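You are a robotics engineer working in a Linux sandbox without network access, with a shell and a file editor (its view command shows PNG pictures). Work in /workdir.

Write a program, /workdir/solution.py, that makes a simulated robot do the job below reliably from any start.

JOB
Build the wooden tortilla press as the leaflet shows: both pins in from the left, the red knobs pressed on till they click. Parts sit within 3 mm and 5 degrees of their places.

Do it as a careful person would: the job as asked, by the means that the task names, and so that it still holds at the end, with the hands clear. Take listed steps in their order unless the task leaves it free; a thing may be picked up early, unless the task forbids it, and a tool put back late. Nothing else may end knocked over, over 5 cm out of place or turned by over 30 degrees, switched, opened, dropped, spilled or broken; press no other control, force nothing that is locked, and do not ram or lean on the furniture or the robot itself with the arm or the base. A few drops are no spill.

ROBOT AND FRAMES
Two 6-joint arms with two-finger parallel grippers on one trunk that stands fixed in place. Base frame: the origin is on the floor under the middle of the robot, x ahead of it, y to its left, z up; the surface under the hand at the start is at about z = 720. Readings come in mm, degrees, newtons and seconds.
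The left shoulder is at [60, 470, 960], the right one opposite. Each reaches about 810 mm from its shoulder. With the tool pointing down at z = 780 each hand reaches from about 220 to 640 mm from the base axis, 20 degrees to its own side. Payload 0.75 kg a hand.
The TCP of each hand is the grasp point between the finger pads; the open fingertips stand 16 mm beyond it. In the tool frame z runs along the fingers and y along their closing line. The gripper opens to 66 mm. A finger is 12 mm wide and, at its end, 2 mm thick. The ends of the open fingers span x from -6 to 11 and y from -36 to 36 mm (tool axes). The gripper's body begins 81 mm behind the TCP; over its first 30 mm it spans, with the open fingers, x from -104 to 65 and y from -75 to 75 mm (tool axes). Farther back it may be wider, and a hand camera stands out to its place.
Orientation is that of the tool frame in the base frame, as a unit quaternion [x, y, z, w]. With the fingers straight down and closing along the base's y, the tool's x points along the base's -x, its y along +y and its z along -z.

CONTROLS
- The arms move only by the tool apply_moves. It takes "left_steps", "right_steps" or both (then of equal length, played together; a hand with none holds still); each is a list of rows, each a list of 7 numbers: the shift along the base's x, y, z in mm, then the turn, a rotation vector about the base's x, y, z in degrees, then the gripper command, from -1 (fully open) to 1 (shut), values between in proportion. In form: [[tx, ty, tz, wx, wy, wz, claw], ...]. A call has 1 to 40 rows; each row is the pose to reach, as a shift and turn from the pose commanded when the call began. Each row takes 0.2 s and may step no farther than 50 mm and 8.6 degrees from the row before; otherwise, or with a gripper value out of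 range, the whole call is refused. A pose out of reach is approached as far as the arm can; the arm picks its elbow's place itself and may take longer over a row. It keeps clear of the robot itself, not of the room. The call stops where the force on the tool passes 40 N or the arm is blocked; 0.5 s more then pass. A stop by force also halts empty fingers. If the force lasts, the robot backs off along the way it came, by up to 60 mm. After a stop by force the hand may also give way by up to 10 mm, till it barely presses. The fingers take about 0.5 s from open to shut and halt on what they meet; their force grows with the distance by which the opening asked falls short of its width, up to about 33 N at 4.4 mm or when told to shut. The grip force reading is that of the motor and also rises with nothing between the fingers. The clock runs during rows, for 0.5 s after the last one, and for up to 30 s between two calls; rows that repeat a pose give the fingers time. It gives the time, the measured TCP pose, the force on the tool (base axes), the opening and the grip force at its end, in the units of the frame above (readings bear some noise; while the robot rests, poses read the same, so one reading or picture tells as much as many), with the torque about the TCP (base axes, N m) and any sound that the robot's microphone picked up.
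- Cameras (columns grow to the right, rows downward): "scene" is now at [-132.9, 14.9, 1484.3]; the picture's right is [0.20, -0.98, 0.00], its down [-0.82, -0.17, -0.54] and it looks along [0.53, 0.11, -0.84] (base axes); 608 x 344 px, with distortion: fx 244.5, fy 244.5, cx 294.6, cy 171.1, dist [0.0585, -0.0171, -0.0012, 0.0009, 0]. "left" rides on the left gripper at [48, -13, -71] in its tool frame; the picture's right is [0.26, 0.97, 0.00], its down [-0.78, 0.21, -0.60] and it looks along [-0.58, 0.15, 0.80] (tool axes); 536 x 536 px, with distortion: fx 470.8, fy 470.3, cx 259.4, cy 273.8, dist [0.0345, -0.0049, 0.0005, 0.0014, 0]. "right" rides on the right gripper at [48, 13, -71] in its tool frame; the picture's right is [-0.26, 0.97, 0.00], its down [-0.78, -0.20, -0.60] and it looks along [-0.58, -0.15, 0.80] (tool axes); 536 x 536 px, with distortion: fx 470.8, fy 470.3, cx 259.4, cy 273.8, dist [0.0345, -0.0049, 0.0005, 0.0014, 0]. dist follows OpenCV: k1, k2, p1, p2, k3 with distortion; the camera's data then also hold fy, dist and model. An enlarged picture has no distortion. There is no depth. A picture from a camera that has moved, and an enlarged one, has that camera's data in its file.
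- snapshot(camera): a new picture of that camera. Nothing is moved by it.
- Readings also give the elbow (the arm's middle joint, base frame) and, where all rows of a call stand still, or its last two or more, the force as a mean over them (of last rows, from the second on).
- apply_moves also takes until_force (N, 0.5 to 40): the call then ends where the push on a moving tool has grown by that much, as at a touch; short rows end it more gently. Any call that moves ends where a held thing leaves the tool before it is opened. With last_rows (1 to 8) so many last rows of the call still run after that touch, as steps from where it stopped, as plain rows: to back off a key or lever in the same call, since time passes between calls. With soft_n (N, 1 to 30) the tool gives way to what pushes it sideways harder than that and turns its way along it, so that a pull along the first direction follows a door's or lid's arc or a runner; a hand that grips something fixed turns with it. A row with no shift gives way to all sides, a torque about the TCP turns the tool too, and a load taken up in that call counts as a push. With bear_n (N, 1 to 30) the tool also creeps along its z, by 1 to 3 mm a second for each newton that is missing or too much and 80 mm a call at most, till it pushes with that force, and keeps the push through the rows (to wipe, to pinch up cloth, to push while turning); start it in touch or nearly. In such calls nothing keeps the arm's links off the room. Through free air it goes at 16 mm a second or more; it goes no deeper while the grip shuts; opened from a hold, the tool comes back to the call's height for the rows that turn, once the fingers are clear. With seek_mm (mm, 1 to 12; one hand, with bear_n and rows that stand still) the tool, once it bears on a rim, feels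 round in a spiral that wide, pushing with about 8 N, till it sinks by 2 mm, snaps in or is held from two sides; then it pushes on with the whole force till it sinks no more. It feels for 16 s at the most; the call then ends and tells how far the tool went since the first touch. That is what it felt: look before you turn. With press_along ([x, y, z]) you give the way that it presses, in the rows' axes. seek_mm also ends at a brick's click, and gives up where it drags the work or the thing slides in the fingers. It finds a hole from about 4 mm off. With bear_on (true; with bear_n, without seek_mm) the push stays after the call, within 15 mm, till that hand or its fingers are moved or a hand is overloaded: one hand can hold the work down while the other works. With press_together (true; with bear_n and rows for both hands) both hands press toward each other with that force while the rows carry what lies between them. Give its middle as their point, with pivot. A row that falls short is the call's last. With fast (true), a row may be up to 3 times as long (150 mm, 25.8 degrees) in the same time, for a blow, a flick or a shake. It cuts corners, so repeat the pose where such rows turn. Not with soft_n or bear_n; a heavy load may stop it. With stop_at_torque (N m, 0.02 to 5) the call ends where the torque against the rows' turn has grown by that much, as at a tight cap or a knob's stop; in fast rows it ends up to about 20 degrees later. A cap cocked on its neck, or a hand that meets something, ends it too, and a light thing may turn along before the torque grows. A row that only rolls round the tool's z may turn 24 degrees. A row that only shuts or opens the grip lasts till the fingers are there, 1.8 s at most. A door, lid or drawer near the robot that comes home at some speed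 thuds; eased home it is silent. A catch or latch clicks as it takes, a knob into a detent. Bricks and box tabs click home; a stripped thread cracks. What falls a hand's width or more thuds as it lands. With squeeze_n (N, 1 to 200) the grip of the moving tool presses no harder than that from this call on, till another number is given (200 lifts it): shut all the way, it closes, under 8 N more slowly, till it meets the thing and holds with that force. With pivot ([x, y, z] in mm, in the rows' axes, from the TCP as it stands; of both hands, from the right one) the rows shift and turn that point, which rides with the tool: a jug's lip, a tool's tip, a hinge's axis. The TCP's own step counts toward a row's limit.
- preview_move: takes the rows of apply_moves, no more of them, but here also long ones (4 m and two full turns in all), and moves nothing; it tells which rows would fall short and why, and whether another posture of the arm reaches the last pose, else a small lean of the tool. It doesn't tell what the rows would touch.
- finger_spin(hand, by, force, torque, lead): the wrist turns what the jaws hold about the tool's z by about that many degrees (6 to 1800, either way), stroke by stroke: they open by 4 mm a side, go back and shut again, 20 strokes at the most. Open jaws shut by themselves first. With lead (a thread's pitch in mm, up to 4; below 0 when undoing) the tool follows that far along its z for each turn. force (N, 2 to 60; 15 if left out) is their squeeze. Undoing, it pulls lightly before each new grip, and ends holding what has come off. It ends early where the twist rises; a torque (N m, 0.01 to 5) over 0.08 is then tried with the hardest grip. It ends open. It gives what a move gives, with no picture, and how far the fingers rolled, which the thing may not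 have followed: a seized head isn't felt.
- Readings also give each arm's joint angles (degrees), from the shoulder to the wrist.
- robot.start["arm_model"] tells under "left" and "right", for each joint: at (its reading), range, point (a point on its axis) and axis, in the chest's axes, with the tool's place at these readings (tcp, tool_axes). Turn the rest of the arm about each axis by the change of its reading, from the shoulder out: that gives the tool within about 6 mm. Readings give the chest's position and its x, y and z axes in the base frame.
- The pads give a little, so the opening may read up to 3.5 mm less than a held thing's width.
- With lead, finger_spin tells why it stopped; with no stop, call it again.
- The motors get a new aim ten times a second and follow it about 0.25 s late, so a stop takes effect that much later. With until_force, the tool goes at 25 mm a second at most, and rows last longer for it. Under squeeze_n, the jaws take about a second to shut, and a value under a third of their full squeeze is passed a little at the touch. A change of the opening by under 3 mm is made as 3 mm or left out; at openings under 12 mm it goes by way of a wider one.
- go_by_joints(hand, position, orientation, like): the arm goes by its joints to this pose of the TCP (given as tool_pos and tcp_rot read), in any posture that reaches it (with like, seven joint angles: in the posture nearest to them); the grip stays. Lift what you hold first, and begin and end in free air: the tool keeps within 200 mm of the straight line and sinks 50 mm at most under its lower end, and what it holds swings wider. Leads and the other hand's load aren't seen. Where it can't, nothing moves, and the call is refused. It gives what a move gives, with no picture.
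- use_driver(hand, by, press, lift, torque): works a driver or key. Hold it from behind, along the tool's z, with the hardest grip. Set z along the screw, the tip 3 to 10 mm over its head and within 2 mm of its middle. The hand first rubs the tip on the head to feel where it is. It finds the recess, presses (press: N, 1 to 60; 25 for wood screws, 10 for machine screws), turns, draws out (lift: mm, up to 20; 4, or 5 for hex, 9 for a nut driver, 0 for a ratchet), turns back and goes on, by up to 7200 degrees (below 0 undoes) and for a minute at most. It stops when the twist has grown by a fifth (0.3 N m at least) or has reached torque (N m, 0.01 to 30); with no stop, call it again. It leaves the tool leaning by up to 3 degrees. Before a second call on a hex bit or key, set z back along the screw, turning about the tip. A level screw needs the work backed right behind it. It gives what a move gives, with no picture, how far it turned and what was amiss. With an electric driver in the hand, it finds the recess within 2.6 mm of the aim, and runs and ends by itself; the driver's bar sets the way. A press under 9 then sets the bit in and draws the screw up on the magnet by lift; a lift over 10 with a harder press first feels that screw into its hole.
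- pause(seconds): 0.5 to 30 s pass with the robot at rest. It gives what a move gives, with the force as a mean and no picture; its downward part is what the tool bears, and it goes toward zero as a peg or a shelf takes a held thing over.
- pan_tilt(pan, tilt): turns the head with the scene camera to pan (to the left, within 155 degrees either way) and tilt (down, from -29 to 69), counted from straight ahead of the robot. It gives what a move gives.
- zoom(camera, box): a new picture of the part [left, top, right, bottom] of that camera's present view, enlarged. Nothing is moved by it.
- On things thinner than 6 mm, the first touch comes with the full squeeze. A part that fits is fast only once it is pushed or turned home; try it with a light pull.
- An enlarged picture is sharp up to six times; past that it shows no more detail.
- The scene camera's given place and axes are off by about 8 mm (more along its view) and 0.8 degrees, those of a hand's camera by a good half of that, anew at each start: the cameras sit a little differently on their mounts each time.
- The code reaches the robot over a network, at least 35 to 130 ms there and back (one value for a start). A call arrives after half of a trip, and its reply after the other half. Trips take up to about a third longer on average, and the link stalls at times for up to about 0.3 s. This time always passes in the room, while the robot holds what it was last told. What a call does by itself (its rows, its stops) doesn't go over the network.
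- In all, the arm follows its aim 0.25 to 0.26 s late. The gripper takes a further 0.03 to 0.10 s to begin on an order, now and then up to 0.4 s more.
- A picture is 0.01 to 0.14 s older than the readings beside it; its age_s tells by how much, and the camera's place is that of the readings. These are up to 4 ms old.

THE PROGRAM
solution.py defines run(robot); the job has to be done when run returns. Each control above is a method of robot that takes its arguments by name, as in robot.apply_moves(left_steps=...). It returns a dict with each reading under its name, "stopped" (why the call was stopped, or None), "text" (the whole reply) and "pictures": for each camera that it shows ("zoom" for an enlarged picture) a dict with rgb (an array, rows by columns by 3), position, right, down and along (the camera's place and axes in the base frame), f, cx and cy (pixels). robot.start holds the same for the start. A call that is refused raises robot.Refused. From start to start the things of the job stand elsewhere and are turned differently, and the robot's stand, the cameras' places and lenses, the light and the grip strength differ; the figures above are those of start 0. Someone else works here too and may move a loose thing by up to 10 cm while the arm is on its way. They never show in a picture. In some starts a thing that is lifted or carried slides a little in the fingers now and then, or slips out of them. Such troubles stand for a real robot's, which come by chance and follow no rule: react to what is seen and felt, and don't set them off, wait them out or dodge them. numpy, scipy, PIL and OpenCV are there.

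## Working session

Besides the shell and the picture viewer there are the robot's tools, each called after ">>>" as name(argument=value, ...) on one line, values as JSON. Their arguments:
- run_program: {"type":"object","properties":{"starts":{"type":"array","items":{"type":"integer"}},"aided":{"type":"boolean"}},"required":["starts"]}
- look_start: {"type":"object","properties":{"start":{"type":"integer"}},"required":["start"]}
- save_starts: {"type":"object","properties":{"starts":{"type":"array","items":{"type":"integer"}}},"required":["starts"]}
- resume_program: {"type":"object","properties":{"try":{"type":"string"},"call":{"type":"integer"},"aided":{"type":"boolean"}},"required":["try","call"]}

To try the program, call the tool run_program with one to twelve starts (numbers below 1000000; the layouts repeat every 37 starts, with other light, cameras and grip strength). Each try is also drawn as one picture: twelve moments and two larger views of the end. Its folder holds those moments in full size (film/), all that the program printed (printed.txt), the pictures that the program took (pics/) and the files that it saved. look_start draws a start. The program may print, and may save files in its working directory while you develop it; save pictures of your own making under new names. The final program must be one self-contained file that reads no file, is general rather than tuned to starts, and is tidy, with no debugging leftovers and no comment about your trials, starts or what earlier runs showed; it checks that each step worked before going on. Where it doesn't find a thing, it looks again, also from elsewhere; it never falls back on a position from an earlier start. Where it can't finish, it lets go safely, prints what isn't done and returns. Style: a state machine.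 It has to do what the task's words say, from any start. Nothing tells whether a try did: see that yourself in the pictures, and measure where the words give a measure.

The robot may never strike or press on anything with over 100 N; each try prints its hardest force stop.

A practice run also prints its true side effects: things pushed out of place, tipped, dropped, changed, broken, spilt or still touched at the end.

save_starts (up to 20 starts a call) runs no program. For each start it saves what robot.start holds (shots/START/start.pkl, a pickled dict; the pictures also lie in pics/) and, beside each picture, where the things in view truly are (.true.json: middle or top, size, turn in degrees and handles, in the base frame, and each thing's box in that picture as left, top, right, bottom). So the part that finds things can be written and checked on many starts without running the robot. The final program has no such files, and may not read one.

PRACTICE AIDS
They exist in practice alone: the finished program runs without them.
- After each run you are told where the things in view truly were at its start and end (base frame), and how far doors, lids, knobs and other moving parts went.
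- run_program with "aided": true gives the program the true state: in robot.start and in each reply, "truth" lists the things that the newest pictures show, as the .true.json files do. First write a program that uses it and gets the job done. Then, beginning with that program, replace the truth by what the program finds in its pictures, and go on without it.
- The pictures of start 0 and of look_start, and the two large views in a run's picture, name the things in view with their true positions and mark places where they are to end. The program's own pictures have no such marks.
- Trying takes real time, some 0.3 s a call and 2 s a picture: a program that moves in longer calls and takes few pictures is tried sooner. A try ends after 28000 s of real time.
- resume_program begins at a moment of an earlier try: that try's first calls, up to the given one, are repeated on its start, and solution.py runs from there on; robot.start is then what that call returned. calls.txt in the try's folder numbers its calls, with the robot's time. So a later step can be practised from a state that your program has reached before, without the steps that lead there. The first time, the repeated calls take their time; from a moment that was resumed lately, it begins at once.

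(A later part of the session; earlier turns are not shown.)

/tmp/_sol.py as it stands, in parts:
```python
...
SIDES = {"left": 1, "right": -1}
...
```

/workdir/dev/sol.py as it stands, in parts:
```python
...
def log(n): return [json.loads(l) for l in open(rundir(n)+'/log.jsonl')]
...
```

```bash
cd /workdir; cat src/b_shapes.py; cat src/z_dev.py dev/x4.py dev/show.sh
```

```text
# ------------------------------------------------------------------------------------------------ shapes

class Shape:
    """Samples along a thing's edges, and the convex solids that it is made of.

    A sample has a point, a tangent, the normals of the two faces that meet there and a rounding radius. Samples
    without normals lie on a cylinder's axis and stand for its outline. Drawn lines are samples marked as ridges.
    """

    def __init__(self, step=2.0):
        self.step, self.rows, self.solids, self.corners = step, [], [], []

    def line(self, a, b, face1=0 * X, face2=0 * X, radius=0.0):
        a, b = np.array(a, float), np.array(b, float)
        count = max(2, int(round(length(b - a) / self.step)))
        for share in (np.arange(count) + 0.5) / count:
            self.rows.append([*(a + share * (b - a)), *unit(b - a), *face1, *face2, radius, 0])
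        return self

    def solid(self, corners, normals, radius=0.0):
        corners, normals = np.array(corners, float), unit(np.array(normals, float))
        centre = corners.mean(axis=0)
        self.corners += list(corners)
        self.solids.append((normals, (corners @ normals.T).max(axis=0), centre, length(corners - centre).max(), radius))
        return self

    def bulk(self, low, high, radius=0.0):
        """A box that hides and obstructs, but whose edges are not looked for."""
        return self.solid(list(itertools.product(*zip(low, high))), [*AXES, *-AXES], radius)

    def box(self, low, high, radius=0.0, without=()):
        """A box; `without` names faces, as their normals, whose edges are left out."""
        bounds = {-1: np.array(low, float) + radius, 1: np.array(high, float) - radius}
        for a, u, v in itertools.product(range(3), (-1, 1), (-1, 1)):
            b, c = (a + 1) % 3, (a + 2) % 3
            if not any(u * face[b] > 0 or v * face[c] > 0 for face in without):
                ends = np.zeros((2, 3))
                ends[:, a], ends[:, b], ends[:, c] = (low[a] + 1, high[a] - 1), bounds[u][b], bounds[v][c]
                self.line(*ends, u * AXES[b], v * AXES[c], radius)
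        return self.bulk(low, high, radius)

    def rectangle(self, centre, half1, half2, normal):
        corners = [np.add(centre, u * half1 + v * half2) for u, v in ((-1, -1), (1, -1), (1, 1), (-1, 1))]
        for a, b in zip(corners, corners[1:] + corners[:1]):
            self.line(a, b, normal, normal)
        return self

    def ring(self, centre, normal, radius, rim=False, ridge=False):
        across = np.roll(np.abs(normal), 1)
        count = int(2 * np.pi * radius / (self.step if rim or ridge else 1.0))
        for angle in (np.arange(count) + 0.5) * 2 * np.pi / count:
            out = across * np.cos(angle) + np.cross(normal, across) * np.sin(angle)
            self.rows.append([*np.add(centre, radius * out), *np.cross(normal, out), *normal, *(out if rim else normal), 0, ridge])
        return self

    def cylinder(self, a, b, radius, rims=(True, True)):
        a, b = np.array(a, float), np.array(b, float)
        axis = unit(b - a).round()
        self.line(a, b, radius=radius).line(b, a, radius=radius)
        for end, normal, wanted in zip((a, b), (-axis, axis), rims):
            if wanted:
                self.ring(end, normal, radius, rim=True)
        across, angles = np.roll(np.abs(axis), 1), np.arange(12) * np.pi / 6
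        around = np.outer(np.cos(angles), across) + np.outer(np.sin(angles), np.cross(axis, across))
        return self.solid([*(a + radius * around), *(b + radius * around)], [*around, axis, -axis], 0.1 * radius)

    def wedge(self, tip, root):
        """The solid between two quadrangles, with its edges at the tip and along the sides."""
        tip, root = np.array(tip, float), np.array(root, float)
        corners = np.vstack([tip, root])
        faces = unit(np.cross(np.roll(tip, -1, axis=0) - tip, root - tip))
        faces *= np.sign(np.sum(faces * (tip - corners.mean(axis=0)), axis=1))[:, None]
        for i in range(4):
            self.line(tip[i], root[i], faces[i - 1], faces[i]).line(tip[i], tip[(i + 1) % 4], faces[i], Z)
        return self.solid(corners, [*faces, Z, -Z])

    def finish(self):
        rows = np.array(self.rows, float).reshape(-1, 14)
        self.points, self.tangents, self.face1, self.face2 = np.split(rows[:, :12], 4, axis=1)
        self.radii, self.ridges = rows[:, 12], rows[:, 13] > 0
        self.outward = self.face1 + self.face2
        self.skin = np.vstack([(self.points + unit(self.outward) * self.radii[:, None])[::2], self.corners])
        self.middle = (self.skin.min(axis=0) + self.skin.max(axis=0)) / 2
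        self.size = length(self.skin - self.middle).max()
        return self

    def contour(self, eye):
        """Where the edges appear from a viewpoint, and which of them face it."""
        sight = unit(eye - self.points)
        facing1, facing2 = np.sum(sight * self.face1, axis=1), np.sum(sight * self.face2, axis=1)
        offset = unit(np.cross(self.tangents, sight))
        offset *= np.where(np.sum(offset * self.outward, axis=1) < 0, -1, 1)[:, None]
        inner = (facing1 > 0) & (facing2 > 0)
        offset[inner] = unit(self.outward[inner])
        return self.points + offset * self.radii[:, None], ~self.outward.any(axis=1) | (np.maximum(facing1, facing2) > 0.1)

    def hides(self, eye, points, margin=0.0):
        """Which points are hidden from the viewpoint by the solids, grown by a margin."""
        hidden, rays = np.zeros(len(points), bool), eye - points
        for normals, bounds, centre, size, radius in self.solids:
            share = np.clip(np.sum((centre - points) * rays, axis=1) / np.sum(rays * rays, axis=1), 0, 1)
            near = np.flatnonzero(length(points + share[:, None] * rays - centre) < size + margin)
            if len(near):
                rate = rays[near] @ normals.T
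                rate[np.abs(rate) < 1e-9] = 1e-9
                cross = (bounds + margin - 0.1 - 0.45 * radius - points[near] @ normals.T) / rate
                hidden[near] |= np.where(rate > 0, cross, 1).min(axis=1).clip(max=1) > np.where(rate < 0, cross, 0).max(axis=1).clip(min=0)
        return hidden

    def cast(self, origins, rays):
        """How far along each ray the first solid begins."""
        origins, rays = np.broadcast_arrays(origins, rays)
        depth = np.full(len(rays), np.inf)
        for normals, bounds, centre, size, _ in self.solids:
            near = np.flatnonzero(length(np.cross(rays, centre - origins)) < size)
            rate = rays[near] @ normals.T
            rate[np.abs(rate) < 1e-9] = 1e-9
            cross = (bounds - origins[near] @ normals.T) / rate
            enter, leave = np.where(rate < 0, cross, -np.inf).max(axis=1), np.where(rate > 0, cross, np.inf).min(axis=1)
            hit = (enter < leave) & (enter > 0)
            depth[near[hit]] = np.minimum(depth[near[hit]], enter[hit])
        return depth

    def gap(self, points):
        """About how far the nearest of the points is from the solids; below zero if it is inside."""
        if not len(points):
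            return np.inf
        return min((points @ normals.T - bounds).max(axis=1).min() for normals, bounds, *_ in self.solids)


# The board's origin lies on its top under the middle of the base, and the base's in the middle of its own top.
TABLE_Z, BOARD_THICKNESS, BASE_THICKNESS, BRACKET_HEIGHT, TENON = 720.0, 9.0, 28.0, 8.0, 14.0
FAR_MORTISE, NEAR_MORTISE = np.array([100.0, 31.5, 0.0]), np.array([-100.0, 27.5, 0.0])
BLOCK_HOLE, POST_HOLE, LID_HOLE, LEVER_HOLE = 28.2 * Z, 64.5 * Z, np.array([84.2, 0, 28.2]), -101.0 * X
PIN_LENGTH, PIN_HEAD, KNOB_LENGTH = 98.0, 14.0, 19.0
FINGERTIP, WIDE_OPEN = np.array([2.8, 0.0, 16.0]), 66.0
STOCK = {"lid": [(0.7, -330.3, 0)], "lever": [(1, -195, 12)], "knob": [(40, -125.5, 14), (-40, -125.5, 14)],
         "bar": [], "post": [(-100, 295, 14), (-34, 295, 14)], "block": [(34, 295, 14), (100, 295, 14)],
         "pin": [(40, 226, 16), (-40, 226, 16)]}


def board_shape():
    shape = Shape(5.0).box((-135, -430, -BOARD_THICKNESS), (135, 430, 0), without=[-Z])
    shape.box((-125, 273, 0), (125, 317, 12), without=[-Z])
    shape.bulk((-420, -700, -60), (330, 700, -BOARD_THICKNESS))
    shape.step = 3.0
    for sx, sy in itertools.product((-1, 1), (-1, 1)):
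        for x, y in ((121, 56), (91, 86)):
            low, high = np.sort([[sx * x, sy * y, 0], [sx * 131, sy * 96, BRACKET_HEIGHT]], axis=0)
            shape.box(low, high, without=[-Z])
    for x, y, z in STOCK["pin"]:
        for dx, dy in itertools.product((-8.5, 8.5), (-16, -76)):
            shape.bulk((x + dx - 3, y + dy - 3, 0), (x + dx + 3, y + dy + 3, z))
    for x, y, z in STOCK["knob"]:
        for low, high, top in ((-12, -8.2, 6.8), (-8.2, 8.2, 3), (8.2, 12, 6.8)):
            shape.bulk((x + low, y - 21, 0), (x + high, y + 1.5, top))
    return shape


def base_shape():
    shape = Shape(3.0).box((-120, -85, -BASE_THICKNESS), (120, 85, 0), without=[-Z])
    shape.rectangle((-120.2, 0, -13.6), 60 * Y, 2.9 * Z, -X)
    shape.ring(0.3 * Z, Z, 62, ridge=True).ring(0.3 * Z, Z, 36, ridge=True)
    shape.step = 1.5
    for side in (-1, 1):
        shape.rectangle(FAR_MORTISE * (1, side, 1), 11.5 * X, 6.5 * Y, Z)
        shape.rectangle(NEAR_MORTISE * (1, side, 1), 7.5 * X, 10.5 * Y, Z)
    return shape


def upright_shape(half, height, hole, tenon):
    """A hinge block or lever post, with the origin in the middle of its shoulder."""
    shape = Shape().box((-16, -half, 0), (16, half, height), 1.2)
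    shape.box((-tenon[0], -tenon[1], 1.5 - TENON), (*tenon, 0), without=[Z, -Z])
    shape.rectangle(-TENON * Z, (tenon[0] - 1.5) * X, (tenon[1] - 1.5) * Y, -Z)
    return shape.ring(hole + half * Y, Y, 5.7).ring(hole - half * Y, -Y, 5.7)


def lid_shape():
    shape = Shape(3.0).box((-97.5, -85, 0), (66.6, 85, 17.6), 1.7).box((-89.4, -20, 17.6), (97.7, 20, 37.8), 1.7)
    for x in (-60, 10):
        shape.cylinder((x, 0, 37.8), (x, 0, 47), 3.75, (True, False))
    return shape.ring(LID_HOLE + 20 * Y, Y, 5.5).ring(LID_HOLE - 20 * Y, -Y, 5.5)


def lever_shape():
    shape = Shape(3.0).box((-115, -12, -12), (49.3, 12, 12), 1.9).box((49.3, -12, -12), (115, 12, 12), 5.0, without=[-X])
    return shape.ring(LEVER_HOLE + 12 * Y, Y, 6).ring(LEVER_HOLE - 12 * Y, -Y, 6)


def bar_shape():
    shape = Shape().box((-52, -16, -7), (52, 16, 7), 1.2)
    for x, side in itertools.product((-35, 35), (-1, 1)):
        shape.ring((x, 0, 7 * side), side * Z, 4.55)
    return shape


def pin_shape():
    """The origin is under the head, and the tip points along -y."""
    shape = Shape(1.5).cylinder(0 * Y, PIN_HEAD * Y, 11).cylinder(-86 * Y, 0 * Y, 5, (False, False))
    return shape.cylinder(-95 * Y, -88 * Y, 3, (False, False)).bulk((-1.5, -PIN_LENGTH, -1.5), (1.5, -95, 1.5))


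def knob_shape():
    """The origin is in the mouth of the hole, which faces +y."""
    shape = Shape(1.5).cylinder(-16 * Y, 0 * Y, 11).ring(-KNOB_LENGTH * Y, -Y, 8, rim=True).ring(0 * Y, Y, 4.1)
    return shape.bulk((-5.5, -KNOB_LENGTH, -5.5), (5.5, -16, 5.5))


def finger_section(back):
    """The corners of the finger on the tool's +y side, this far back from its tip, with the jaws shut."""
    low, high, inner, outer = -2.1 - 0.348 * back, 7.7 + 0.215 * back, 0.09 * back, 2.2 + 0.4 * back
    return [(x, y, FINGERTIP[2] - back) for x, y in ((low, inner), (high, inner), (high, outer), (low, outer))]


def knuckle_shape():
    shape = Shape(8.0).wedge(finger_section(50), [(-34, 6, -62), (30, 6, -62), (30, 33, -62), (-34, 33, -62)])
    return shape.box((-34, 6, -81), (30, 33, -62))


def palm_shape(side):
    """The gripper's rail, its motor and wrist, the hand camera and the block opposite it."""
    shape = Shape(12.0).box((-30, -75, -111), (30, 75, -81)).box((-35, -30, -225), (35, 30, -111))
    shape.box((47, -13 * side - 12, -105), (72, -13 * side + 12, -73)).box((-104, -25, -160), (-35, 25, -105))
    return shape


SHAPES = {name: shape.finish() for name, shape in {
    "board": board_shape(), "base": base_shape(), "block": upright_shape(11, 44.2, BLOCK_HOLE, (11, 6)),
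    "post": upright_shape(15, 80.2, POST_HOLE, (7, 10)), "lid": lid_shape(), "lever": lever_shape(), "bar": bar_shape(),
    "pin": pin_shape(), "knob": knob_shape(),
    "finger": Shape().wedge(finger_section(0), finger_section(50)), "knuckle": knuckle_shape(),
    "left": palm_shape(1), "right": palm_shape(-1), "forearm": Shape(15.0).box((-FOREARM, -35, -35), (0, 35, 35)),
    "platform": Shape(15.0).box((-60, -620, 775), (180, 620, 838), without=[-X, -Z]),
    "shirt": Shape(15.0).box((-110, -650, -9), (110, -450, 70)),
    "leaflet": Shape(12.0).wedge([(265, -190, 260), (275, -190, 260), (275, 190, 260), (265, 190, 260)],
                                 [(170, -190, -9), (370, -190, -9), (370, 190, -9), (170, 190, -9)])}.items()}


# ---- development harness (not part of the final program)
import json as _json, pickle as _pickle, sys as _sys, types as _types, time as _time, os as _os
np.set_printoptions(precision=1, suppress=True, linewidth=170)
_DEV = dict(n=0, looks=0, log=None, t=0.0, job=None, truth=None, cpu=_time.process_time())

def _say(*a):
    if _DEV.get('out') is None: _DEV['out'] = open('dev.txt', 'w')
    print('%4d %5.0f' % (_DEV['n'], _DEV['t']), *a, file=_DEV['out'], flush=True)

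def _register():
    m = _types.ModuleType('sol'); m.__dict__.update(globals()); _sys.modules['sol'] = m
    for k, v in list(globals().items()):
        if isinstance(v, type) and v.__module__ in (globals().get('__name__'), 'builtins') and k[0].isupper(): v.__module__ = 'sol'

Rig.__getstate__ = lambda s: {k: v for k, v in s.__dict__.items() if k != 'robot'}
View.__getstate__ = lambda s: {k: v for k, v in s.__dict__.items() if k not in ('maps', 'tone', 'rgb')} | {'png': cv2.imencode('.png', s.rgb)[1]}
def _setview(s, d):
    s.__dict__.update(d); s.rgb = cv2.imdecode(d['png'], 1); s.maps = {}
    s.tone = cv2.GaussianBlur(np.sqrt(s.rgb.astype(np.float32) / 255 + 0.02), (0, 0), 0.7)
View.__setstate__ = _setview
def _dump(name, what):
    _os.makedirs('st', exist_ok=True)
    with open('st/%s.pkl' % name, 'wb') as f: _pickle.dump(what, f)

_call = Rig.call
def _logged_call(s, name, **k):
    before = {a.name: a.q.tolist() for a in s.arms}
    r = _call(s, name, **k)
    _DEV['n'] += 1; _DEV['t'] = r.get('t', _DEV['t'])
    if r.get('truth'): _DEV['truth'] = r['truth']
    if _DEV['log'] is None: _DEV['log'] = open('log.jsonl', 'w')
    d = {a: b for a, b in r.items() if a not in ('pictures', 'text', 'arm_model', 'truth')}
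    d.update(n=_DEV['n'], name=name, args=k if name != 'apply_moves' else {a: (len(b) if a.endswith('steps') else b) for a, b in k.items()}, before=before,
             arms={a.name: dict(q=a.q, cmd=getattr(a, 'command', None), sense=a.sense, lead=a.lead, aim=a.aim, true=a.pose, held=a.held.kind if a.held else None) for a in s.arms})
    _DEV['log'].write(_json.dumps(d, default=lambda x: x.tolist()) + '\n'); _DEV['log'].flush()
    if r['stopped']: _say('STOP', r['stopped'][:150])
    for line in r['text'].split('\n'):
        if any(w in line.lower() for w in ('sound', 'heard', 'click', 'thud')): _say('SOUND', line[:150])
    return r
Rig.call = _logged_call

def _overlay(b, v, bodies):
    im = v.rgb.copy()
    for body, ch in b.visible(v, bodies).items():
        for u in b.samples(v, body, ch)[1]:
            cv2.circle(im, (int(round(u[0] * 16)), int(round(u[1] * 16))), 11, (0, 255, 255) if body.kind in ('finger', 'knob', 'bar', 'block', 'post') else (0, 0, 255), -1, cv2.LINE_AA, 4)
    return im

def _montage(name, ims):
    _os.makedirs('ov', exist_ok=True)
    h = max(i.shape[0] for i in ims)
    cv2.imwrite('ov/%s.jpg' % name, np.hstack([np.pad(i, ((0, h - i.shape[0]), (0, 0), (0, 0))) for i in ims])[:, :, ::-1], [cv2.IMWRITE_JPEG_QUALITY, 92])

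_look = Rig.look
def _logged_look(s, views, bodies, *a, **k):
    _DEV['looks'] += 1; tag = '%04d_%03d' % (_DEV['n'], _DEV['looks'])
    _dump('look' + tag, (_DEV['job'], views, bodies, a, k, _DEV['truth']))
    before = {arm: arm.pose for arm in s.arms}; t = _time.process_time()
    r = _look(s, views, bodies, *a, **k)
    _say('look', tag, ' '.join('%s %.2f' % (b.kind, x) for b, x in r.items()), '|', ' '.join('%s %.1f/%.1f' % (arm.name[0], *apart(T, arm.pose)) for arm, T in before.items()), 'cpu %.1f' % (_time.process_time() - t))
    _montage(tag, [_overlay(s.belief, v, [b for b in bodies if b.known]) for v in views])
    return r
Rig.look = _logged_look

# ---- dev wrapper
_CFG = dict(stop=None, resume=None)
def _rel(job, body):
    T = inv(job.base.pose) @ body.pose
    return '%s %s' % (T[:3, 3], turn_of(T))
def _wrap(cls, name, after=None):
    f = getattr(cls, name)
    def g(s, *a, **k):
        n0 = _DEV['n']
        try: r = f(s, *a, **k)
        except Trouble as e:
            _say('  !', name, e); raise
        if after: after(s, r, n0, *a, **k)
        return r
    setattr(cls, name, g)
def _sd(job, body, other, point): return np.sqrt(np.diag(job.belief.doubt(body, other, point)))
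def _after_watch(s, r, n0, moved):
    arm = s.arm; part = arm.held; nose = carry(part.pose, MATINGS[part.kind].nose)
    _say('  watch', r, 'nose', carry(inv(s.seat(s.step)), nose) - MATINGS[part.kind].nose, 'ang %.1f' % s.misfit(s.step, part)[2], 'sd', _sd(s, part, s.base, nose), 'F', arm.force, 'gap', arm.gap)
_wrap(Job, 'watch', _after_watch)
_wrap(Job, 'look_at_base', lambda s, r, n0, *a: _say('  base', s.base.local[:3, 3], turn_of(s.base.local), 'ends', s.bench.base_ends.round(1).tolist()))
_wrap(Job, 'plan', lambda s, r, n0, parts: _say('  plan', r[0].kind, r[0].middle, r[1].arm.name, 'cost %.1f+%.1f' % (r[1].cost, r[1].grasp.cost), 'z', r[1].tool[:3, 2].round(2).tolist(), 'open', r[1].opening, 'tip', carry(r[1].grasp.pose, FINGERTIP)))
_wrap(Job, 'release', lambda s, r, n0, st, part, parent: _say('  released', _rel(s, part)))
_wrap(Rig, 'settle', lambda s, r, n0, arm, T, nose=FINGERTIP, *a, **k: _say('  settle', arm.name[0], _DEV['n'] - n0, 'calls miss', carry(T, nose) - carry(arm.pose, nose), 'ang %.1f' % apart(T, arm.pose)[1], 'F', arm.force))
_wrap(Rig, 'press', lambda s, r, n0, goals, *a, **k: _say('  press', _DEV['n'] - n0, 'calls', *('%s miss %s F %s' % (arm.name[0], carry(T, nose) - carry(arm.pose, nose), arm.force) for arm, (T, nose, _) in goals.items())))
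_wrap(Rig, 'grip', lambda s, r, n0, arm, opening: _say('  grip', arm.name[0], opening, '->', arm.gap))
_wrap(Rig, 'travel', lambda s, r, n0, arm, T: _say('  travel', arm.name[0], carry(arm.pose, FINGERTIP), 'miss %.1f %.1f' % apart(T, arm.pose), 'q', arm.q.round(0)))
class _Stop(Exception): pass
def _state(name):
    f = getattr(Job, name)
    def g(s):
        _say('=====', name, s.step.name, s.attempts.get((s.state, s.step)), 'cpu %.0f' % _time.process_time())
        if name in ('next_step', 'return_base', 'report'):
            for step, part in list(s.placed.items())[-1 if name == 'next_step' else 0:]:
                _say('  placed', step.name, _rel(s, part), 'misfit', np.array(s.misfit(step, part)))
        _dump('state%04d_%s' % (_DEV['n'], name), s)
        if _CFG['stop'] and _CFG['stop'](s, name): raise _Stop
        try: return f(s)
        except Trouble as e:
            _say('  TROUBLE', e); raise
    setattr(Job, name, g)
for _n in 'survey draw_base next_step pick set_aside mate push_home let_go return_base report'.split(): _state(_n)
def run(robot):
    _register()
    if _CFG['resume']:
        job = _pickle.load(open(_CFG['resume'], 'rb')); job.rig.robot = robot
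        new = {s.name: s for s in STEPS}; job.step = new[job.step.name]; job.attempts = {}
        job.placed = {new[s.name]: p for s, p in job.placed.items()}; job.clicked = {new[s.name] for s in job.clicked}
        _DEV['n'] = int(_os.path.basename(_CFG['resume'])[5:9])
        if _CFG.get('fix'): _CFG['fix'](job)
    else: job = Job(robot)
    _DEV['job'] = job
    try: job.run()
    except _Stop: _say('stopped by request')
    except Exception:
        import traceback; _say(traceback.format_exc()); raise
#!/bin/bash
# show.sh RUN from to : condensed log
awk -v a=${2:-0} -v b=${3:-99999} '$1>=a && $1<=b' /workdir/runs/$(printf %03d $1)_*/dev.txt | grep -v "${4:- look 0\| look 1\|   base \[}" | sed 's/  */ /g; s/\[ /[/g' | cut -c1-${5:-190}
```

```bash
cd /workdir; cat src/a_geometry.py; sed -n 1,140p src/c_vision.py; cat dev/ed.py dev/sol.py dev/crops.py
```

```text
"""Builds the wooden tortilla press.

Every part has an edge model that is fitted to the pictures of the head and hand cameras. One Kalman filter
holds the poses of the parts together with the errors of the arms and cameras, so each picture also calibrates
the robot. The far end of the base is beyond a square grasp, so the base is drawn out of its brackets for the
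work and slid home afterwards. The job itself is the state machine in the class Job.

Lengths are in mm, angles in degrees, and poses are 4 x 4 matrices.
"""
import enum
import functools
import itertools
from typing import NamedTuple

import cv2
import numpy as np
from scipy.spatial.transform import Rotation

# ------------------------------------------------------------------------------------------------ poses

X, Y, Z = AXES = np.eye(3)
DEGREE = np.pi / 180


def pose(at=(0, 0, 0), turn=(0, 0, 0)):
    """The pose with this origin and this rotation vector."""
    T = np.eye(4)
    T[:3, :3] = cv2.Rodrigues(np.asarray(turn, float) * DEGREE)[0]
    T[:3, 3] = at
    return T


def turned(*turns):
    """The rotation made of these rotation vectors, each in the axes that the ones before it leave."""
    T = np.eye(4)
    for turn in turns:
        T = T @ pose(turn=turn)
    return T


def inv(T):
    back = np.eye(4)
    back[:3, :3] = T[:3, :3].T
    back[:3, 3] = -T[:3, 3] @ T[:3, :3]
    return back


def carry(T, points):
    return np.asarray(points, float) @ T[:3, :3].T + T[:3, 3]


def shifted(T, by):
    moved = T.copy()
    moved[:3, 3] += by
    return moved


def turn_of(T):
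    return Rotation.from_matrix(T[:3, :3]).as_rotvec() / DEGREE


def length(v):
    return np.sqrt(np.sum(np.square(v), axis=-1))


def unit(v):
    return v / (length(v)[..., None] + 1e-12)


def apart(A, B):
    """Distance and angle between two poses."""
    return length(A[:3, 3] - B[:3, 3]), length(turn_of(inv(A) @ B))


def blend(A, B, share):
    T = A @ pose(turn=share * turn_of(inv(A) @ B))
    T[:3, 3] += share * (B[:3, 3] - A[:3, 3])
    return T


def twist_map(T):
    """Maps a small shift and turn in the axes of T to a twist (mm, rad) about the world's origin."""
    R = T[:3, :3]
    return np.block([[R, np.cross(T[:3, 3], R.T).T * DEGREE], [np.zeros((3, 3)), R * DEGREE]])


# ------------------------------------------------------------------------------------------------ arm kinematics

SIDES = {"left": 1, "right": -1}
UPPER_ARM, ELBOW_SET, FOREARM, HAND = 305.9, 78.77, 300.0, 199.7
JOINT_LOW = np.array([-175, -104, 2, -175, -105, -175])
JOINT_HIGH = np.array([175, 70, 178, 175, 126, 175])
FLANGE = pose(turn=90 * Y)


def shoulder(side):
    return np.array([60.0, 470.0 * side, 960.0])


def links(side, q):
    """The frames of the six joints, the joints' axes and the tool's pose."""
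    steps = ((shoulder(side), -side * Z, q[0]), (0 * X, Y, q[1] - ELBOW_SET), (UPPER_ARM * X, Y, q[2] + ELBOW_SET - 90),
             (FOREARM * X, -side * X, q[3]), (0 * X, Y, q[4]), (0 * X, -side * X, q[5]))
    T, frames, axes = np.eye(4), [], []
    for at, axis, angle in steps:
        T = T @ pose(at, axis * angle)
        frames.append(T)
        axes.append(T[:3, :3] @ axis)
    return np.array(frames), np.array(axes), T @ pose(HAND * X) @ FLANGE


def forward(side, q):
    return links(side, q)[2]


def jacobian(side, q, point):
    """The shift (mm) of a point that rides on the tool, and the tool's turn, for each degree of each joint."""
    frames, axes, _ = links(side, q)
    return np.vstack([np.cross(axes, point - frames[:, :3, 3]).T * DEGREE, axes.T])


def wrist_reach(side, T):
    return length(T[:3, 3] - HAND * T[:3, 2] - shoulder(side))


def inverse(side, T, like=None):
    """Joint angles for a tool pose, with the wrist bent down or as in `like`; None if it is out of reach."""
    wrist = T[:3, 3] - HAND * T[:3, 2] - shoulder(side)
    span = length(wrist)
    if not 100 < span < UPPER_ARM + FOREARM - 0.01:
        return None
    heading = np.arctan2(wrist[1], wrist[0]) / DEGREE
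    rise = (np.arcsin(wrist[2] / span) + np.arccos((UPPER_ARM**2 + span**2 - FOREARM**2) / (2 * UPPER_ARM * span))) / DEGREE
    bend = 180 - np.arccos((UPPER_ARM**2 + FOREARM**2 - span**2) / (2 * UPPER_ARM * FOREARM)) / DEGREE
    M = turned(heading * Z, (bend - rise) * Y)[:3, :3].T @ T[:3, :3] @ FLANGE[:3, :3].T
    roll, pitch, spin = np.array([np.arctan2(M[1, 0], -M[2, 0]), np.arccos(np.clip(M[0, 0], -1, 1)),
                                  np.arctan2(M[0, 1], M[0, 2])]) / DEGREE
    q = np.array([-side * heading, ELBOW_SET - rise, 90 - ELBOW_SET + bend, -side * roll, pitch, -side * spin])
    if like is None:
        return q
    postures = [q, q * [1, 1, 1, 1, -1, 1] + [0, 0, 0, 180, 0, 180]]
    return min((like + (p - like + 180) % 360 - 180 for p in postures), key=lambda p: np.abs(p - like).sum())


def pointing(heading, lean, roll=0):
    """The tool's rotation with the fingers leaning from straight down toward a heading."""
    return turned(heading * Z, (180 - lean) * Y, roll * Z)


# ------------------------------------------------------------------------------------------------ pictures

def picture_pose(picture):
    T = np.eye(4)
    T[:3, :3] = Rotation.from_matrix(np.array([picture[key] for key in ("right", "down", "along")], float).T).as_matrix()
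    T[:3, 3] = picture["position"]
    return T


def band(value, low, high, soft):
    return np.clip(np.minimum(value - low, high - value) / soft + 0.5, 0, 1)


class View:
    """An undistorted picture; `pose` is the best estimate of where its camera stood."""

    def __init__(self, picture, camera):
        self.camera, self.pose = camera, picture_pose(picture)
        self.rgb = np.asarray(picture["rgb"], np.uint8)
        self.focus, self.centre = picture["f"], np.array([picture["cx"], picture["cy"]])
        self.size = np.array(self.rgb.shape[1::-1])
        self.tone = cv2.GaussianBlur(np.sqrt(self.rgb.astype(np.float32) / 255 + 0.02), (0, 0), 0.7)
        self.maps = {}

    def project(self, points):
        local = carry(inv(self.pose), points)
        return local[..., :2] / np.maximum(local[..., 2:], 1.0) * self.focus + self.centre

    def inside(self, pixels, border=4):
        return np.all((pixels > border) & (pixels < self.size - 1 - border), axis=-1)

    def normals(self, points, tangents):
        along = self.project(points + 0.1 * tangents) - self.project(points)
        return unit(along[:, ::-1] * (-1, 1))

    def scale(self, point):
        """Pixels to the mm at a point."""
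        return self.focus / max(carry(inv(self.pose), point)[2], 20.0)

    def slopes(self, points, normals):
        """How far the points' pixels move along their normals for each part of a twist of the points."""
        local = carry(inv(self.pose), points)
        push = np.c_[normals, -np.sum(normals * local[:, :2], axis=1) / local[:, 2]] * (self.focus / local[:, 2:])
        push = push @ self.pose[:3, :3].T
        return np.hstack([push, np.cross(points, push)])

    def edges(self, pixels, normals, ridges, reach):
        """How far along each normal the best edge or drawn line lies, and how much it is to be trusted."""
        steps = np.arange(-np.ceil(reach) - 2, np.ceil(reach) + 2.01, 0.5)
        profile = 0
        for aside in (-1.5, 0, 1.5):
            at = pixels[:, None] + steps[:, None] * normals[:, None] + aside * (normals[:, ::-1] * (1, -1))[:, None]
            profile = profile + cv2.remap(self.tone, at.astype(np.float32), None, cv2.INTER_LINEAR, borderMode=cv2.BORDER_REPLICATE) / 3
        strength = length(profile[:, 4:-2] - profile[:, 2:-4])
        strength[ridges] = (profile[ridges, 6:] + profile[ridges, :-6] - 2 * profile[ridges, 3:-3]).mean(axis=2).clip(min=0)
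        steps = steps[4:-4]
        before, here, after = strength[:, :-2], strength[:, 1:-1], strength[:, 2:]
        merit = np.sqrt(here) * (here >= before) * (here >= after) * np.exp(-0.5 * (steps / reach) ** 2)
        rows, best = np.arange(len(pixels)), merit.argmax(axis=1)
        before, here, after = before[rows, best], here[rows, best], after[rows, best]
        offsets = steps[best] + np.clip(0.25 * (before - after) / np.minimum(before - 2 * here + after, -1e-9), -0.5, 0.5)
        return offsets, (merit[rows, best] > 0) * here**4 / (here**4 + 0.014**4)

    def outlines(self, pixels, normals, shrink):
        """Between 0 and 1: whether an edge of the right direction passes within a few pixels of the shrunk picture."""
        level = int(np.clip(np.round(-2 * np.log2(shrink)), 0, 5))
        shrink = 2 ** (-level / 2)
        if level not in self.maps:
            tone = cv2.GaussianBlur(cv2.resize(self.tone, None, fx=shrink, fy=shrink, interpolation=cv2.INTER_AREA), (0, 0), 1.0)
            gx, gy = cv2.Sobel(tone, -1, 1, 0) / 8, cv2.Sobel(tone, -1, 0, 1) / 8
            xx, xy, yy = (gx * gx).sum(axis=2), (gx * gy).sum(axis=2), (gy * gy).sum(axis=2)
            self.maps[level] = np.array([
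                cv2.GaussianBlur(((xx * np.cos(a) ** 2 + xy * np.sin(2 * a) + yy * np.sin(a) ** 2) / (xx + yy + 1e-4)) ** 4, (0, 0), 1.0)
                for a in np.arange(12) * np.pi / 12], np.float32)
        table = self.maps[level]
        turn = np.rint(np.arctan2(normals[..., 1], normals[..., 0]) * 12 / np.pi).astype(int) % 12
        column, row = np.moveaxis(((pixels + 0.5) * shrink).astype(int), -1, 0)
        return table[turn, row.clip(0, table.shape[1] - 1), column.clip(0, table.shape[2] - 1)]

    def colours(self, pixels, colour):
        """Between 0 and 1: whether the pixels have the named colour."""
        if colour not in self.maps:
            hue, saturation, value = cv2.split(cv2.cvtColor(cv2.GaussianBlur(self.rgb.astype(np.float32) / 255, (0, 0), 1.0), cv2.COLOR_RGB2HSV))
            hue = (hue + 180) % 360 - 180
            self.maps[colour] = {
                "brown": lambda: band(hue, 9, 30, 6) * band(saturation, 0.36, 2, 0.1) * band(value, 0.12, 2, 0.06),
                "maroon": lambda: band(hue, -25, 13, 6) * band(saturation, 0.33, 2, 0.1) * band(value, 0.06, 0.8, 0.06),
                "red": lambda: band(hue, -20, 12, 6) * band(saturation, 0.5, 2, 0.1) * band(value, 0.25, 2, 0.1),
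                "pale": lambda: band(hue, 27, 65, 6) * band(saturation, 0.12, 2, 0.06),
                "green": lambda: band(hue, 85, 160, 10) * band(saturation, 0.3, 2, 0.1),
                "black": lambda: band(value, -1, 0.3, 0.1)}[colour]()
        column, row = np.moveaxis((pixels + 0.5).astype(int), -1, 0)
        return self.maps[colour][row.clip(0, self.size[1] - 1), column.clip(0, self.size[0] - 1)]

    def align(self, points, normals, doubt):
        """The small rigid motion, within the covariance `doubt` about their middle, that lays the samples best on edges."""
        middle, every = points.mean(axis=0), max(1, len(points) // 220)
        points, normals = points[::every], normals[::every]
        slopes = self.slopes(points, normals) @ twist_map(pose(middle))
        metric, prior, random = slopes.T @ slopes / len(points), np.linalg.inv(doubt), np.random.default_rng(0)
        count = int(np.clip(40 * np.sqrt(np.linalg.det(np.eye(6) + doubt @ metric / 4)), 200, 12000))
        guesses = np.vstack([np.zeros(6), random.multivariate_normal(np.zeros(6), 1.7 * doubt, count)])
        for shrink, scatter in ((0.35 if count > 3000 else 0.5, 3.5), (0.5, 2.0), (0.7, 1.2), (1.0, 0.7), (1.0, 0.7)):
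            merit = -0.002 * np.sum(guesses @ prior * guesses, axis=1)
            for part in np.array_split(np.arange(len(guesses)), len(guesses) // 1000 + 1):
                pixels = self.project(points + guesses[part, None, :3] + np.cross(guesses[part, None, 3:] * DEGREE, points - middle))
                merit[part] += np.mean(self.inside(pixels, 0) * (self.outlines(pixels, normals, shrink) - 0.15), axis=1)
            best = guesses[np.argsort(-merit)[:max(6, len(guesses) // 60)]]
            near = np.linalg.inv(prior + metric / scatter**2 * 3)
            guesses = np.vstack([best, best.repeat(40, axis=0) + random.multivariate_normal(np.zeros(6), (near + near.T) / 2, 40 * len(best))])
        return pose(middle + best[0, :3], best[0, 3:]) @ pose(-middle)


# ------------------------------------------------------------------------------------------------ what is believed

def spread(shift, turn):
    """Standard deviations of a pose, each of the two parts given as one number or three."""
    return np.r_[np.broadcast_to(shift, 3), np.broadcast_to(turn, 3)].astype(float)


class Body:
    """A frame that rides on a parent frame, with a shape or without. Its six errors are in its own axes."""

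    errors = 6

    def __init__(self, kind=None, parent=None, local=np.eye(4)):
        self.kind, self.parent, self.local, self.slot = kind, parent, local, None
        self.known = True

    @property
    def pose(self):
        return self.local if self.parent is None else self.parent.pose @ self.local

    @property
    def at(self):
        return self.pose[:3, 3]

    def motion(self, size):
        """The twist that each of the filter's errors gives this frame."""
def sub(f,a,b):
    f='/workdir/src/'+f;s=open(f).read(); assert s.count(a)==1,(f,a,s.count(a)); open(f,'w').write(s.replace(a,b))
def cut(f,a,b,new):
    f='/workdir/src/'+f;s=open(f).read(); assert s.count(a)==1,(f,a,s.count(a)); i=s.index(a); j=s.index(b,i) if b else len(s); open(f,'w').write(s[:i]+new+s[j:])
"loads the sections of the solution as one module"
import glob,sys,json,cv2,pickle,os,time
_src=''.join(open(f).read() for f in sorted(glob.glob('/workdir/src/[a-y]_*.py')))
if '\nclass Job' not in _src: _src+='\nclass Job: pass\n'
_dev=open('/workdir/src/z_dev.py').read();_src+=_dev[:_dev.index('_call = Rig.call')]+_dev[_dev.index('def _overlay'):_dev.index('def _montage')]
open('/tmp/_sol.py','w').write(_src)
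exec(compile(_src,'/tmp/_sol.py','exec'),globals())
np.set_printoptions(precision=2,suppress=True,linewidth=170)
overlay=_overlay
def load_pic(f):
    j=json.load(open(f[:-4]+'.json'));im=cv2.imread(f)[:,:,::-1].copy()
    if 'dist' in j: im=cv2.undistort(im,np.array([[j['f'],0,j['cx']],[0,j.get('fy',j['f']),j['cy']],[0,0,1]]),np.array(j['dist'],float),None,np.array([[j['f'],0,j['cx']],[0,j['f'],j['cy']],[0,0,1]]))
    j['rgb']=im;return j
def save(f,ims,cols=None):
    if not isinstance(ims,list): ims=[ims]
    cols=cols or len(ims);h=max(i.shape[0] for i in ims);w=max(i.shape[1] for i in ims)
    M=np.zeros((h*((len(ims)+cols-1)//cols),w*cols,3),np.uint8)
    for k,i in enumerate(ims): M[k//cols*h:k//cols*h+i.shape[0],k%cols*w:k%cols*w+i.shape[1]]=i
    cv2.imwrite(f,M[:,:,::-1])
def dots(im,uv,c=(0,0,255)):
    for u in uv: cv2.circle(im,(int(round(u[0]*16)),int(round(u[1]*16))),12,c,-1,cv2.LINE_AA,4)
def rundir(n): return glob.glob('/workdir/runs/%03d_*'%int(n))[0]
def state(n,tag): return pickle.load(open(sorted(glob.glob(rundir(n)+'/st/*%s.pkl'%tag))[0],'rb'))
def log(n): return [json.loads(l) for l in open(rundir(n)+'/log.jsonl')]
SHAPES['heap']=SHAPES['shirt']
# crops.py RUN tags... : raw views of looks (scene crop enlarged, hand)
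from sol import *
ims=[]
for tag in sys.argv[2:]:
    job,views,bodies,a,k,truth=state(sys.argv[1],'_%03d'%int(tag))
    s=cv2.resize(views[0].rgb[30:300,150:460],None,fx=1.5,fy=1.5,interpolation=cv2.INTER_CUBIC)
    h=cv2.resize(views[1].rgb,(405,405),interpolation=cv2.INTER_AREA) if len(views)>1 else np.zeros((405,1,3),np.uint8)
    im=np.hstack([s,h]);cv2.putText(im,tag,(5,20),0,0.7,(0,255,255),2);ims.append(im)
save('/workdir/m.png',ims,2)
```

```bash
cd /workdir; dev/show.sh 23 620 700 " look 0\| look 1\| placed" 200 | head -90
```

```text
 621 874 grip r 36 -> 35.6
 625 876 base [-210. -3.8 28.6] [-0.1 -5.2 1.9] ends [[-326.9, -7.7, -10.2], [-88.1, 0.2, 11.6]]
 625 876 released [-100.1 -45.3 65.1] [1.1 -0.7 0.2]
 626 880 ===== next_step lever knob 2 cpu 52
 626 880 ===== return_base lever knob 1 cpu 52
 627 885 travel l [327.3 468.4 977.5] miss 3.8 0.8 q [0. -15. 119. -0. 77. 2.]
 628 890 travel r [328.6 -472.3 977.4] miss 4.1 1.2 q [0. -16. 120. -1. 76. 2.]
 629 890 base [-210.3 -3.7 28.6] [-0.1 -5.2 1.7] ends [[-327.1, -7.4, -10.3], [-88.3, -0.0, 11.6]]
 630 903 travel l [236.1 80.4 776.6] miss 2.9 0.3 q [60. 25. 114. 24. 32. -122.]
 631 912 travel r [240.4 -76.9 777.7] miss 1.5 0.6 q [56. 25. 116. 39. 30. 55.]
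 634 912 base [-210.1 -3.7 28.6] [-0.1 -5.2 1.8] ends [[-327.0, -7.5, -10.2], [-88.1, 0.1, 11.7]]
 635 915 settle l 0 calls miss [1.6 0.6 -0.1] ang 0.2 F [-6.8 9.3 7.3]
 637 918 settle r 1 calls miss [-1.6 0.2 -0.3] ang 0.4 F [0.5 0.7 -6.3]
 640 918 base [-210.1 -3.7 28.6] [-0.2 -5.2 1.8] ends [[-327.0, -7.5, -10.1], [-88.1, 0.0, 11.6]]
 642 921 press 2 calls l miss [0.9 0.2 0.1] F [-7.8 9.1 0.1] r miss [1.2 0.2 -0.6] F [-11.1 -10.9 6.8]
 644 925 press 2 calls l miss [-2. 0.4 -0.6] F [-10.6 11.1 5.7] r miss [-1.7 -1.7 -1.5] F [-11.1 -6.5 6.3]
 645 925 base [-186.4 -1.9 28.5] [-0.2 -5.9 0.2] ends [[-302.8, -2.4, -11.7], [-64.1, -1.6, 13.1]]
 648 930 press 3 calls l miss [-1.4 0.9 0.4] F [3.5 -9.5 -7.2] r miss [-1.3 -1.3 -0.4] F [-0.9 5.4 0.6]
 649 930 base [-153. -0.9 30.8] [-0.1 -7.3 -0.2] ends [[-268.5, -0.5, -12.2], [-30.4, -1.4, 18.2]]
 650 934 press 1 calls l miss [-3.6 -0.8 -0.7] F [-12.1 10. 3.9] r miss [-0.6 0.7 0.5] F [-14.5 -11.5 5.2]
 651 934 base [-138.3 -1.9 37.5] [0.1 -10.2 -2.6] ends [[-251.3, 3.5, -11.3], [-15.4, -7.4, 31.3]]
 653 944 ===== return_base lever knob 2 cpu 68
 654 952 travel l [329.6 470.1 979.2] miss 5.6 1.2 q [0. -15. 119. -1. 77. 3.]
 655 957 travel r [327.2 -471. 977.7] miss 3.8 1.6 q [1. -17. 120. -1. 75. 2.]
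 656 957 base [-134.2 -2. 35.9] [-0.1 -8.1 -2.5] ends [[-248.9, 3.0, -8.7], [-11.5, -7.4, 25.1]]
 657 966 travel l [327.8 92.3 776.5] miss 3.6 0.4 q [69. 32. 106. -50. 41. 4.]
 658 975 travel r [339.1 -82.3 778.8] miss 25.5 2.9 q [67. 34. 101. -46. 45. 75.]
 661 975 base [-133.8 -2. 35.9] [-0.2 -8.1 -2.5] ends [[-248.6, 2.9, -8.7], [-11.2, -7.3, 25.1]]
 662 978 STOP stopped in row 6 (left hand): the force on the tool passed its limit at 40 N (the readings are from after the stop) (hand on the other arm); the comma
 662 978 TROUBLE the left hand met something
 663 980 ===== return_base lever knob 3 cpu 75
 664 986 travel l [331.6 464.6 983.5] miss 11.8 1.3 q [2. -15. 117. -2. 78. 6.]
 665 992 travel r [345.7 -494.7 965.2] miss 31.6 4.2 q [-2. -10. 117. -4. 75. 0.]
 666 992 base [-133.9 -2.1 35.8] [-0.1 -8.2 -2.5] ends [[-248.6, 3.0, -8.9], [-11.3, -7.5, 25.1]]
 667 1001 travel l [330.6 89.6 788.4] miss 9.2 1.0 q [68. 30. 106. -49. 41. 3.]
 669 1015 travel r [337.2 -79. 783.4] miss 19.8 6.3 q [67. 30. 110. -60. 33. 34.]
 672 1015 base [-133.6 -2.2 35.6] [-0.1 -8.1 -2.5] ends [[-248.3, 2.9, -9.1], [-11.0, -7.5, 24.8]]
 678 1024 settle l 5 calls miss [0.2 -0.1 0.5] ang 1.5 F [0.3 -0.4 -9.3]
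 679 1026 STOP stopped in row 7 (right hand): the force on the tool passed its limit at 40 N (the readings are from after the stop) (hand on the other arm); the comm
 680 1027 TROUBLE the right hand met something
 682 1033 ===== return_base lever knob 4 cpu 83
 683 1038 travel l [341.1 486.4 976. ] miss 21.6 1.1 q [-3. -12. 116. -0. 77. -2.]
 684 1045 travel r [327.5 -464.6 978.1] miss 6.9 1.3 q [1. -17. 120. 0. 76. 2.]
 685 1045 base [-133.6 -2.1 35.5] [-0.1 -8.2 -2.7] ends [[-248.3, 3.4, -9.3], [-11.0, -7.8, 24.9]]
 686 1054 travel l [331.5 105.9 773.1] miss 15.3 2.5 q [68. 32. 107. -50. 42. 2.]
 687 1063 travel r [332.5 -76.9 773.6] miss 18.0 2.5 q [68. 35. 100. -46. 44. 75.]
 690 1063 base [-133.6 -2. 35.7] [-0.1 -8.1 -2.6] ends [[-248.3, 3.4, -9.0], [-11.0, -7.6, 24.9]]
 691 1065 STOP stopped in row 6 (left hand): the force on the tool passed its limit at 40 N (the readings are from after the stop) (hand on the other arm); the comma
 691 1065 TROUBLE the left hand met something
 693 1068 ===== return_base lever knob 5 cpu 90
 695 1070 ! travel the left hand met something on its way
 695 1070 TROUBLE the left hand met something on its way
 695 1070 ===== return_base lever knob 6 cpu 90
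 697 1072 ! travel the left hand met something on its way
 697 1072 TROUBLE the left hand met something on its way
 697 1072 ===== return_base lever knob 7 cpu 90
 699 1074 ! travel the left hand met something on its way
 699 1074 TROUBLE the left hand met something on its way
 699 1074 ===== return_base lever knob 8 cpu 90
```

```bash
cd /workdir/dev; cat > t_inn.py <<'E'
from sol import *
rows=[]
for n in range(17,24):
    L=log(n)
    for a,b in zip(L,L[1:]):
        if a['name']!='apply_moves': continue
        for s in SIDES:
            A,B=a['arms'][s],b['arms'][s]
            if np.abs(np.array(A['lead'])-B['lead']).max()>1e-6 and A['cmd']:
                sense=np.array(A['sense']);lead=np.array(A['lead'])
                inn=np.array(A['cmd'])-A['q']-lead[np.arange(6),(sense>0).astype(int)]
                inn[sense==0]=np.nan
                rows.append((n,a['n'],s=='left',np.abs(np.array(a['before'][s])-A['q']).max(),*inn))
R=np.array(rows);print(len(R))
good=~((R[:,0]==23)&(R[:,1]>655))
for name,m in (('long',R[:,3]>8),('short',R[:,3]<=8)):
    print(name,(m&good).sum())
    for p in (50,90,99,100): print(p,np.nanpercentile(np.abs(R[m&good,4:]),p,axis=0))
print(R[~good])
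E
python3 t_inn.py
```

```text
528
long 103
50 [0.08 0.37 0.17 0.3  0.22 0.24]
90 [0.33 1.13 0.66 1.06 0.62 0.78]
99 [0.67 1.62 1.27 1.5  1.49 1.39]
100 [1.01 2.11 1.29 1.98 1.69 1.52]
short 406
50 [0.05 0.11 0.15 0.22 0.18 0.26]
90 [0.13 0.47 0.41 0.71 0.47 0.7 ]
99 [0.25 1.11 0.68 1.42 0.85 1.1 ]
100 [0.33 1.37 0.94 1.79 1.06 1.27]
[[ 23.   657.     1.    68.56  -0.06  -0.32  -0.17   0.08   0.08  -0.07]
 [ 23.   658.     0.    72.51   2.75   0.02  -0.37   0.21  -0.67   0.26]
 [ 23.   663.     1.     5.02  -0.35   0.73  -0.13  -0.96  -0.39   0.65]
 [ 23.   664.     1.    66.93  -1.66   0.13   1.8    0.66  -1.41  -2.72]
 [ 23.   665.     0.    73.41   2.06  -5.08   3.17   3.95   0.32   1.28]
 [ 23.   667.     1.    66.53   0.21   1.28  -0.11  -0.57  -0.09   0.49]
 [ 23.   669.     0.    29.28   1.05   0.97  -2.8    8.48  -0.09 -12.23]
 [ 23.   673.     1.     9.91   0.82   0.26  -0.57  -0.57   0.44   0.63]
 [ 23.   674.     1.     0.52  -0.02  -0.12  -0.05    nan    nan    nan]
 [ 23.   675.     1.     0.62   0.14  -0.18   0.46    nan    nan    nan]
 [ 23.   676.     1.     1.64   0.05  -0.11  -1.05  -0.56    nan    nan]
 [ 23.   677.     1.     1.1    0.29  -0.04  -0.06    nan    nan   0.32]
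 [ 23.   678.     1.     0.27   0.05  -0.03   0.02    nan    nan    nan]
 [ 23.   681.     1.     7.01   1.89  -4.4   -1.68  -0.43  -0.51   2.55]
 [ 23.   682.     0.    20.52  -1.81   0.76   0.18  -0.44  -0.16  -0.43]
 [ 23.   683.     1.    70.24   3.75  -2.53   2.88  -0.65  -0.34   4.77]
 [ 23.   684.     0.    68.4   -1.34   1.02  -0.03   0.18   0.17  -0.7 ]
 [ 23.   686.     1.    71.09   0.8   -0.07  -1.41   0.13  -0.39   1.49]
 [ 23.   687.     0.    73.41   1.87  -0.54  -0.17  -0.06  -0.29  -0.44]]
```

```bash
cd /workdir/runs/023_start1; ls; grep -n "^ *\(657\|658\|662\|663\|664\|665\|669\|694\|695\)\b" calls.txt | cut -c1-400; python3 - <<'E'
import json
for l in open('log.jsonl'):
    d=json.loads(l)
    if d['n'] in (657,658,662,663,664,665,666,669,694,695):
        print(d['n'],d['name'],d['args'] if d['name']=='apply_moves' else '',d.get('stopped'),[k for k in d if k not in('arms','before','args')] if d['n']==658 else '')
        for s in ('left','right'):
            if s+'_tool_pos' in d: print('   ',s,d[s+'_tool_pos'],[round(r[3],1) for r in d['arms'][s]['aim'][:3]],d[s+'_contact_force'],d[s+'_joint angles'])
E
```

```text
calls.txt
dev.txt
film
film.png
log.jsonl
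ov
pics
printed.txt
solution.py
st
657:657 965.7 s apply_moves
658:658 975.0 s apply_moves
662:662 977.6 s apply_moves
663:663 980.4 s apply_moves
664:664 986.4 s apply_moves
665:665 992.5 s apply_moves
669:669 1015.0 s apply_moves
694:694 1069.4 s apply_moves
695:695 1070.2 s go_by_joints
657 apply_moves {'left_steps': 27} None 
    left [318.5, 88.8, 793.0] [318.6, 82.0, 797.2] [-4.7, 12.0, 5.2] [68.6, 32.0, 0.0, 105.8, -50.0, 41.4, 3.6]
    right [323.8, -470.6, 993.4] [323.0, -471.6, 1002.7] [8.6, 0.0, -0.7] [0.4, -16.9, 0.0, 120.7, -0.7, 75.5, 2.0]
658 apply_moves {'right_steps': 28} None ['stopped', 't', 'left_tool_pos', 'left_tcp_rot', 'left_contact_force', 'left_moment', 'left_finger_gap', 'left_grip_force', 'left_joint angles', 'left_elbow', 'right_tool_pos', 'right_tcp_rot', 'right_contact_force', 'right_moment', 'right_finger_gap', 'right_grip_force', 'right_joint angles', 'right_elbow', "right joints allow a turn about the tool's z of", 'chest position', 'chest axes', 'head pan, tilt', 'stops so far', 'n', 'name']
    left [316.4, 95.1, 783.4] [318.6, 82.0, 797.2] [-6.2, 17.0, 0.9] [68.6, 33.0, 0.0, 106.1, -50.0, 41.7, -0.4]
    right [331.7, -83.0, 794.6] [312.9, -58.5, 801.6] [1.5, -34.7, 11.7] [67.3, 34.0, 0.0, 100.8, -46.1, 44.8, 74.5]
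662 apply_moves {'left_steps': 7} stopped in row 6 (left hand): the force on the tool passed its limit at 40 N (the readings are from after the stop) (hand on the other arm); the commanded pose is now the measured one 
    left [314.5, 89.5, 762.3] [322.3, 79.4, 754.6] [2.0, -5.1, -5.0] [68.9, 36.1, 0.0, 105.9, -53.2, 38.8, 2.9]
    right [328.4, -87.5, 779.3] [312.9, -58.5, 801.6] [-1.0, -3.2, -1.0] [67.4, 36.0, 0.0, 100.7, -45.9, 44.8, 73.3]
663 apply_moves {'left_steps': 11} None 
    left [316.5, 85.3, 800.1] [318.1, 82.8, 808.0] [1.6, -3.8, -10.6] [68.7, 31.1, 0.0, 105.4, -48.4, 41.7, 2.4]
    right [329.4, -88.8, 779.6] [312.9, -58.5, 801.6] [-0.8, -2.3, -0.5] [67.3, 36.0, 0.0, 100.6, -45.9, 45.2, 73.4]
664 apply_moves {'left_steps': 27} None 
    left [333.3, 467.0, 1001.4] [328.7, 471.9, 995.6] [14.1, -1.0, 0.9] [1.8, -14.9, 0.0, 117.2, -1.6, 77.8, 5.6]
    right [329.5, -87.7, 780.1] [312.9, -58.5, 801.6] [-0.1, -1.2, -0.1] [67.4, 36.0, 0.0, 100.6, -45.9, 45.1, 73.4]
665 apply_moves {'right_steps': 27} None 
    left [332.0, 467.2, 1000.8] [328.7, 471.9, 995.6] [9.9, -1.8, 0.3] [1.7, -15.0, 0.0, 117.4, -1.6, 77.9, 5.6]
    right [344.8, -492.6, 980.6] [325.4, -470.5, 999.0] [14.5, 0.6, -0.4] [-1.9, -10.4, 0.0, 117.0, -3.8, 75.2, 0.0]
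666 zoom  None 
669 apply_moves {'right_steps': 7} None 
    left [313.4, 83.8, 794.8] [320.2, 84.3, 796.1] [-5.1, -0.9, -5.6] [69.3, 31.8, 0.0, 105.5, -49.4, 41.4, 0.2]
    right [328.0, -81.1, 798.0] [301.4, -63.2, 795.1] [7.3, 6.2, 16.5] [67.0, 30.1, 0.0, 109.6, -60.1, 33.1, 33.7]
694 apply_moves {'left_steps': 29} None 
    left [310.7, 76.5, 779.6] [328.9, 468.7, 1007.5] [4.5, -10.5, -10.9] [69.8, 33.8, 0.0, 105.9, -53.6, 38.1, 5.1]
    right [321.8, -84.2, 773.8] [306.9, -53.6, 793.1] [-1.6, -5.8, 0.5] [68.3, 36.7, 0.0, 100.5, -45.8, 44.7, 73.6]
695 go_by_joints  None 
    left [309.6, 78.2, 777.5] [310.7, 76.5, 779.6] [-1.6, 2.9, 6.1] [69.8, 34.1, 0.0, 106.0, -53.2, 38.3, 4.6]
    right [321.8, -83.9, 774.0] [306.9, -53.6, 793.1] [-1.6, -5.1, 0.3] [68.3, 36.7, 0.0, 100.5, -45.8, 44.7, 73.6]
```

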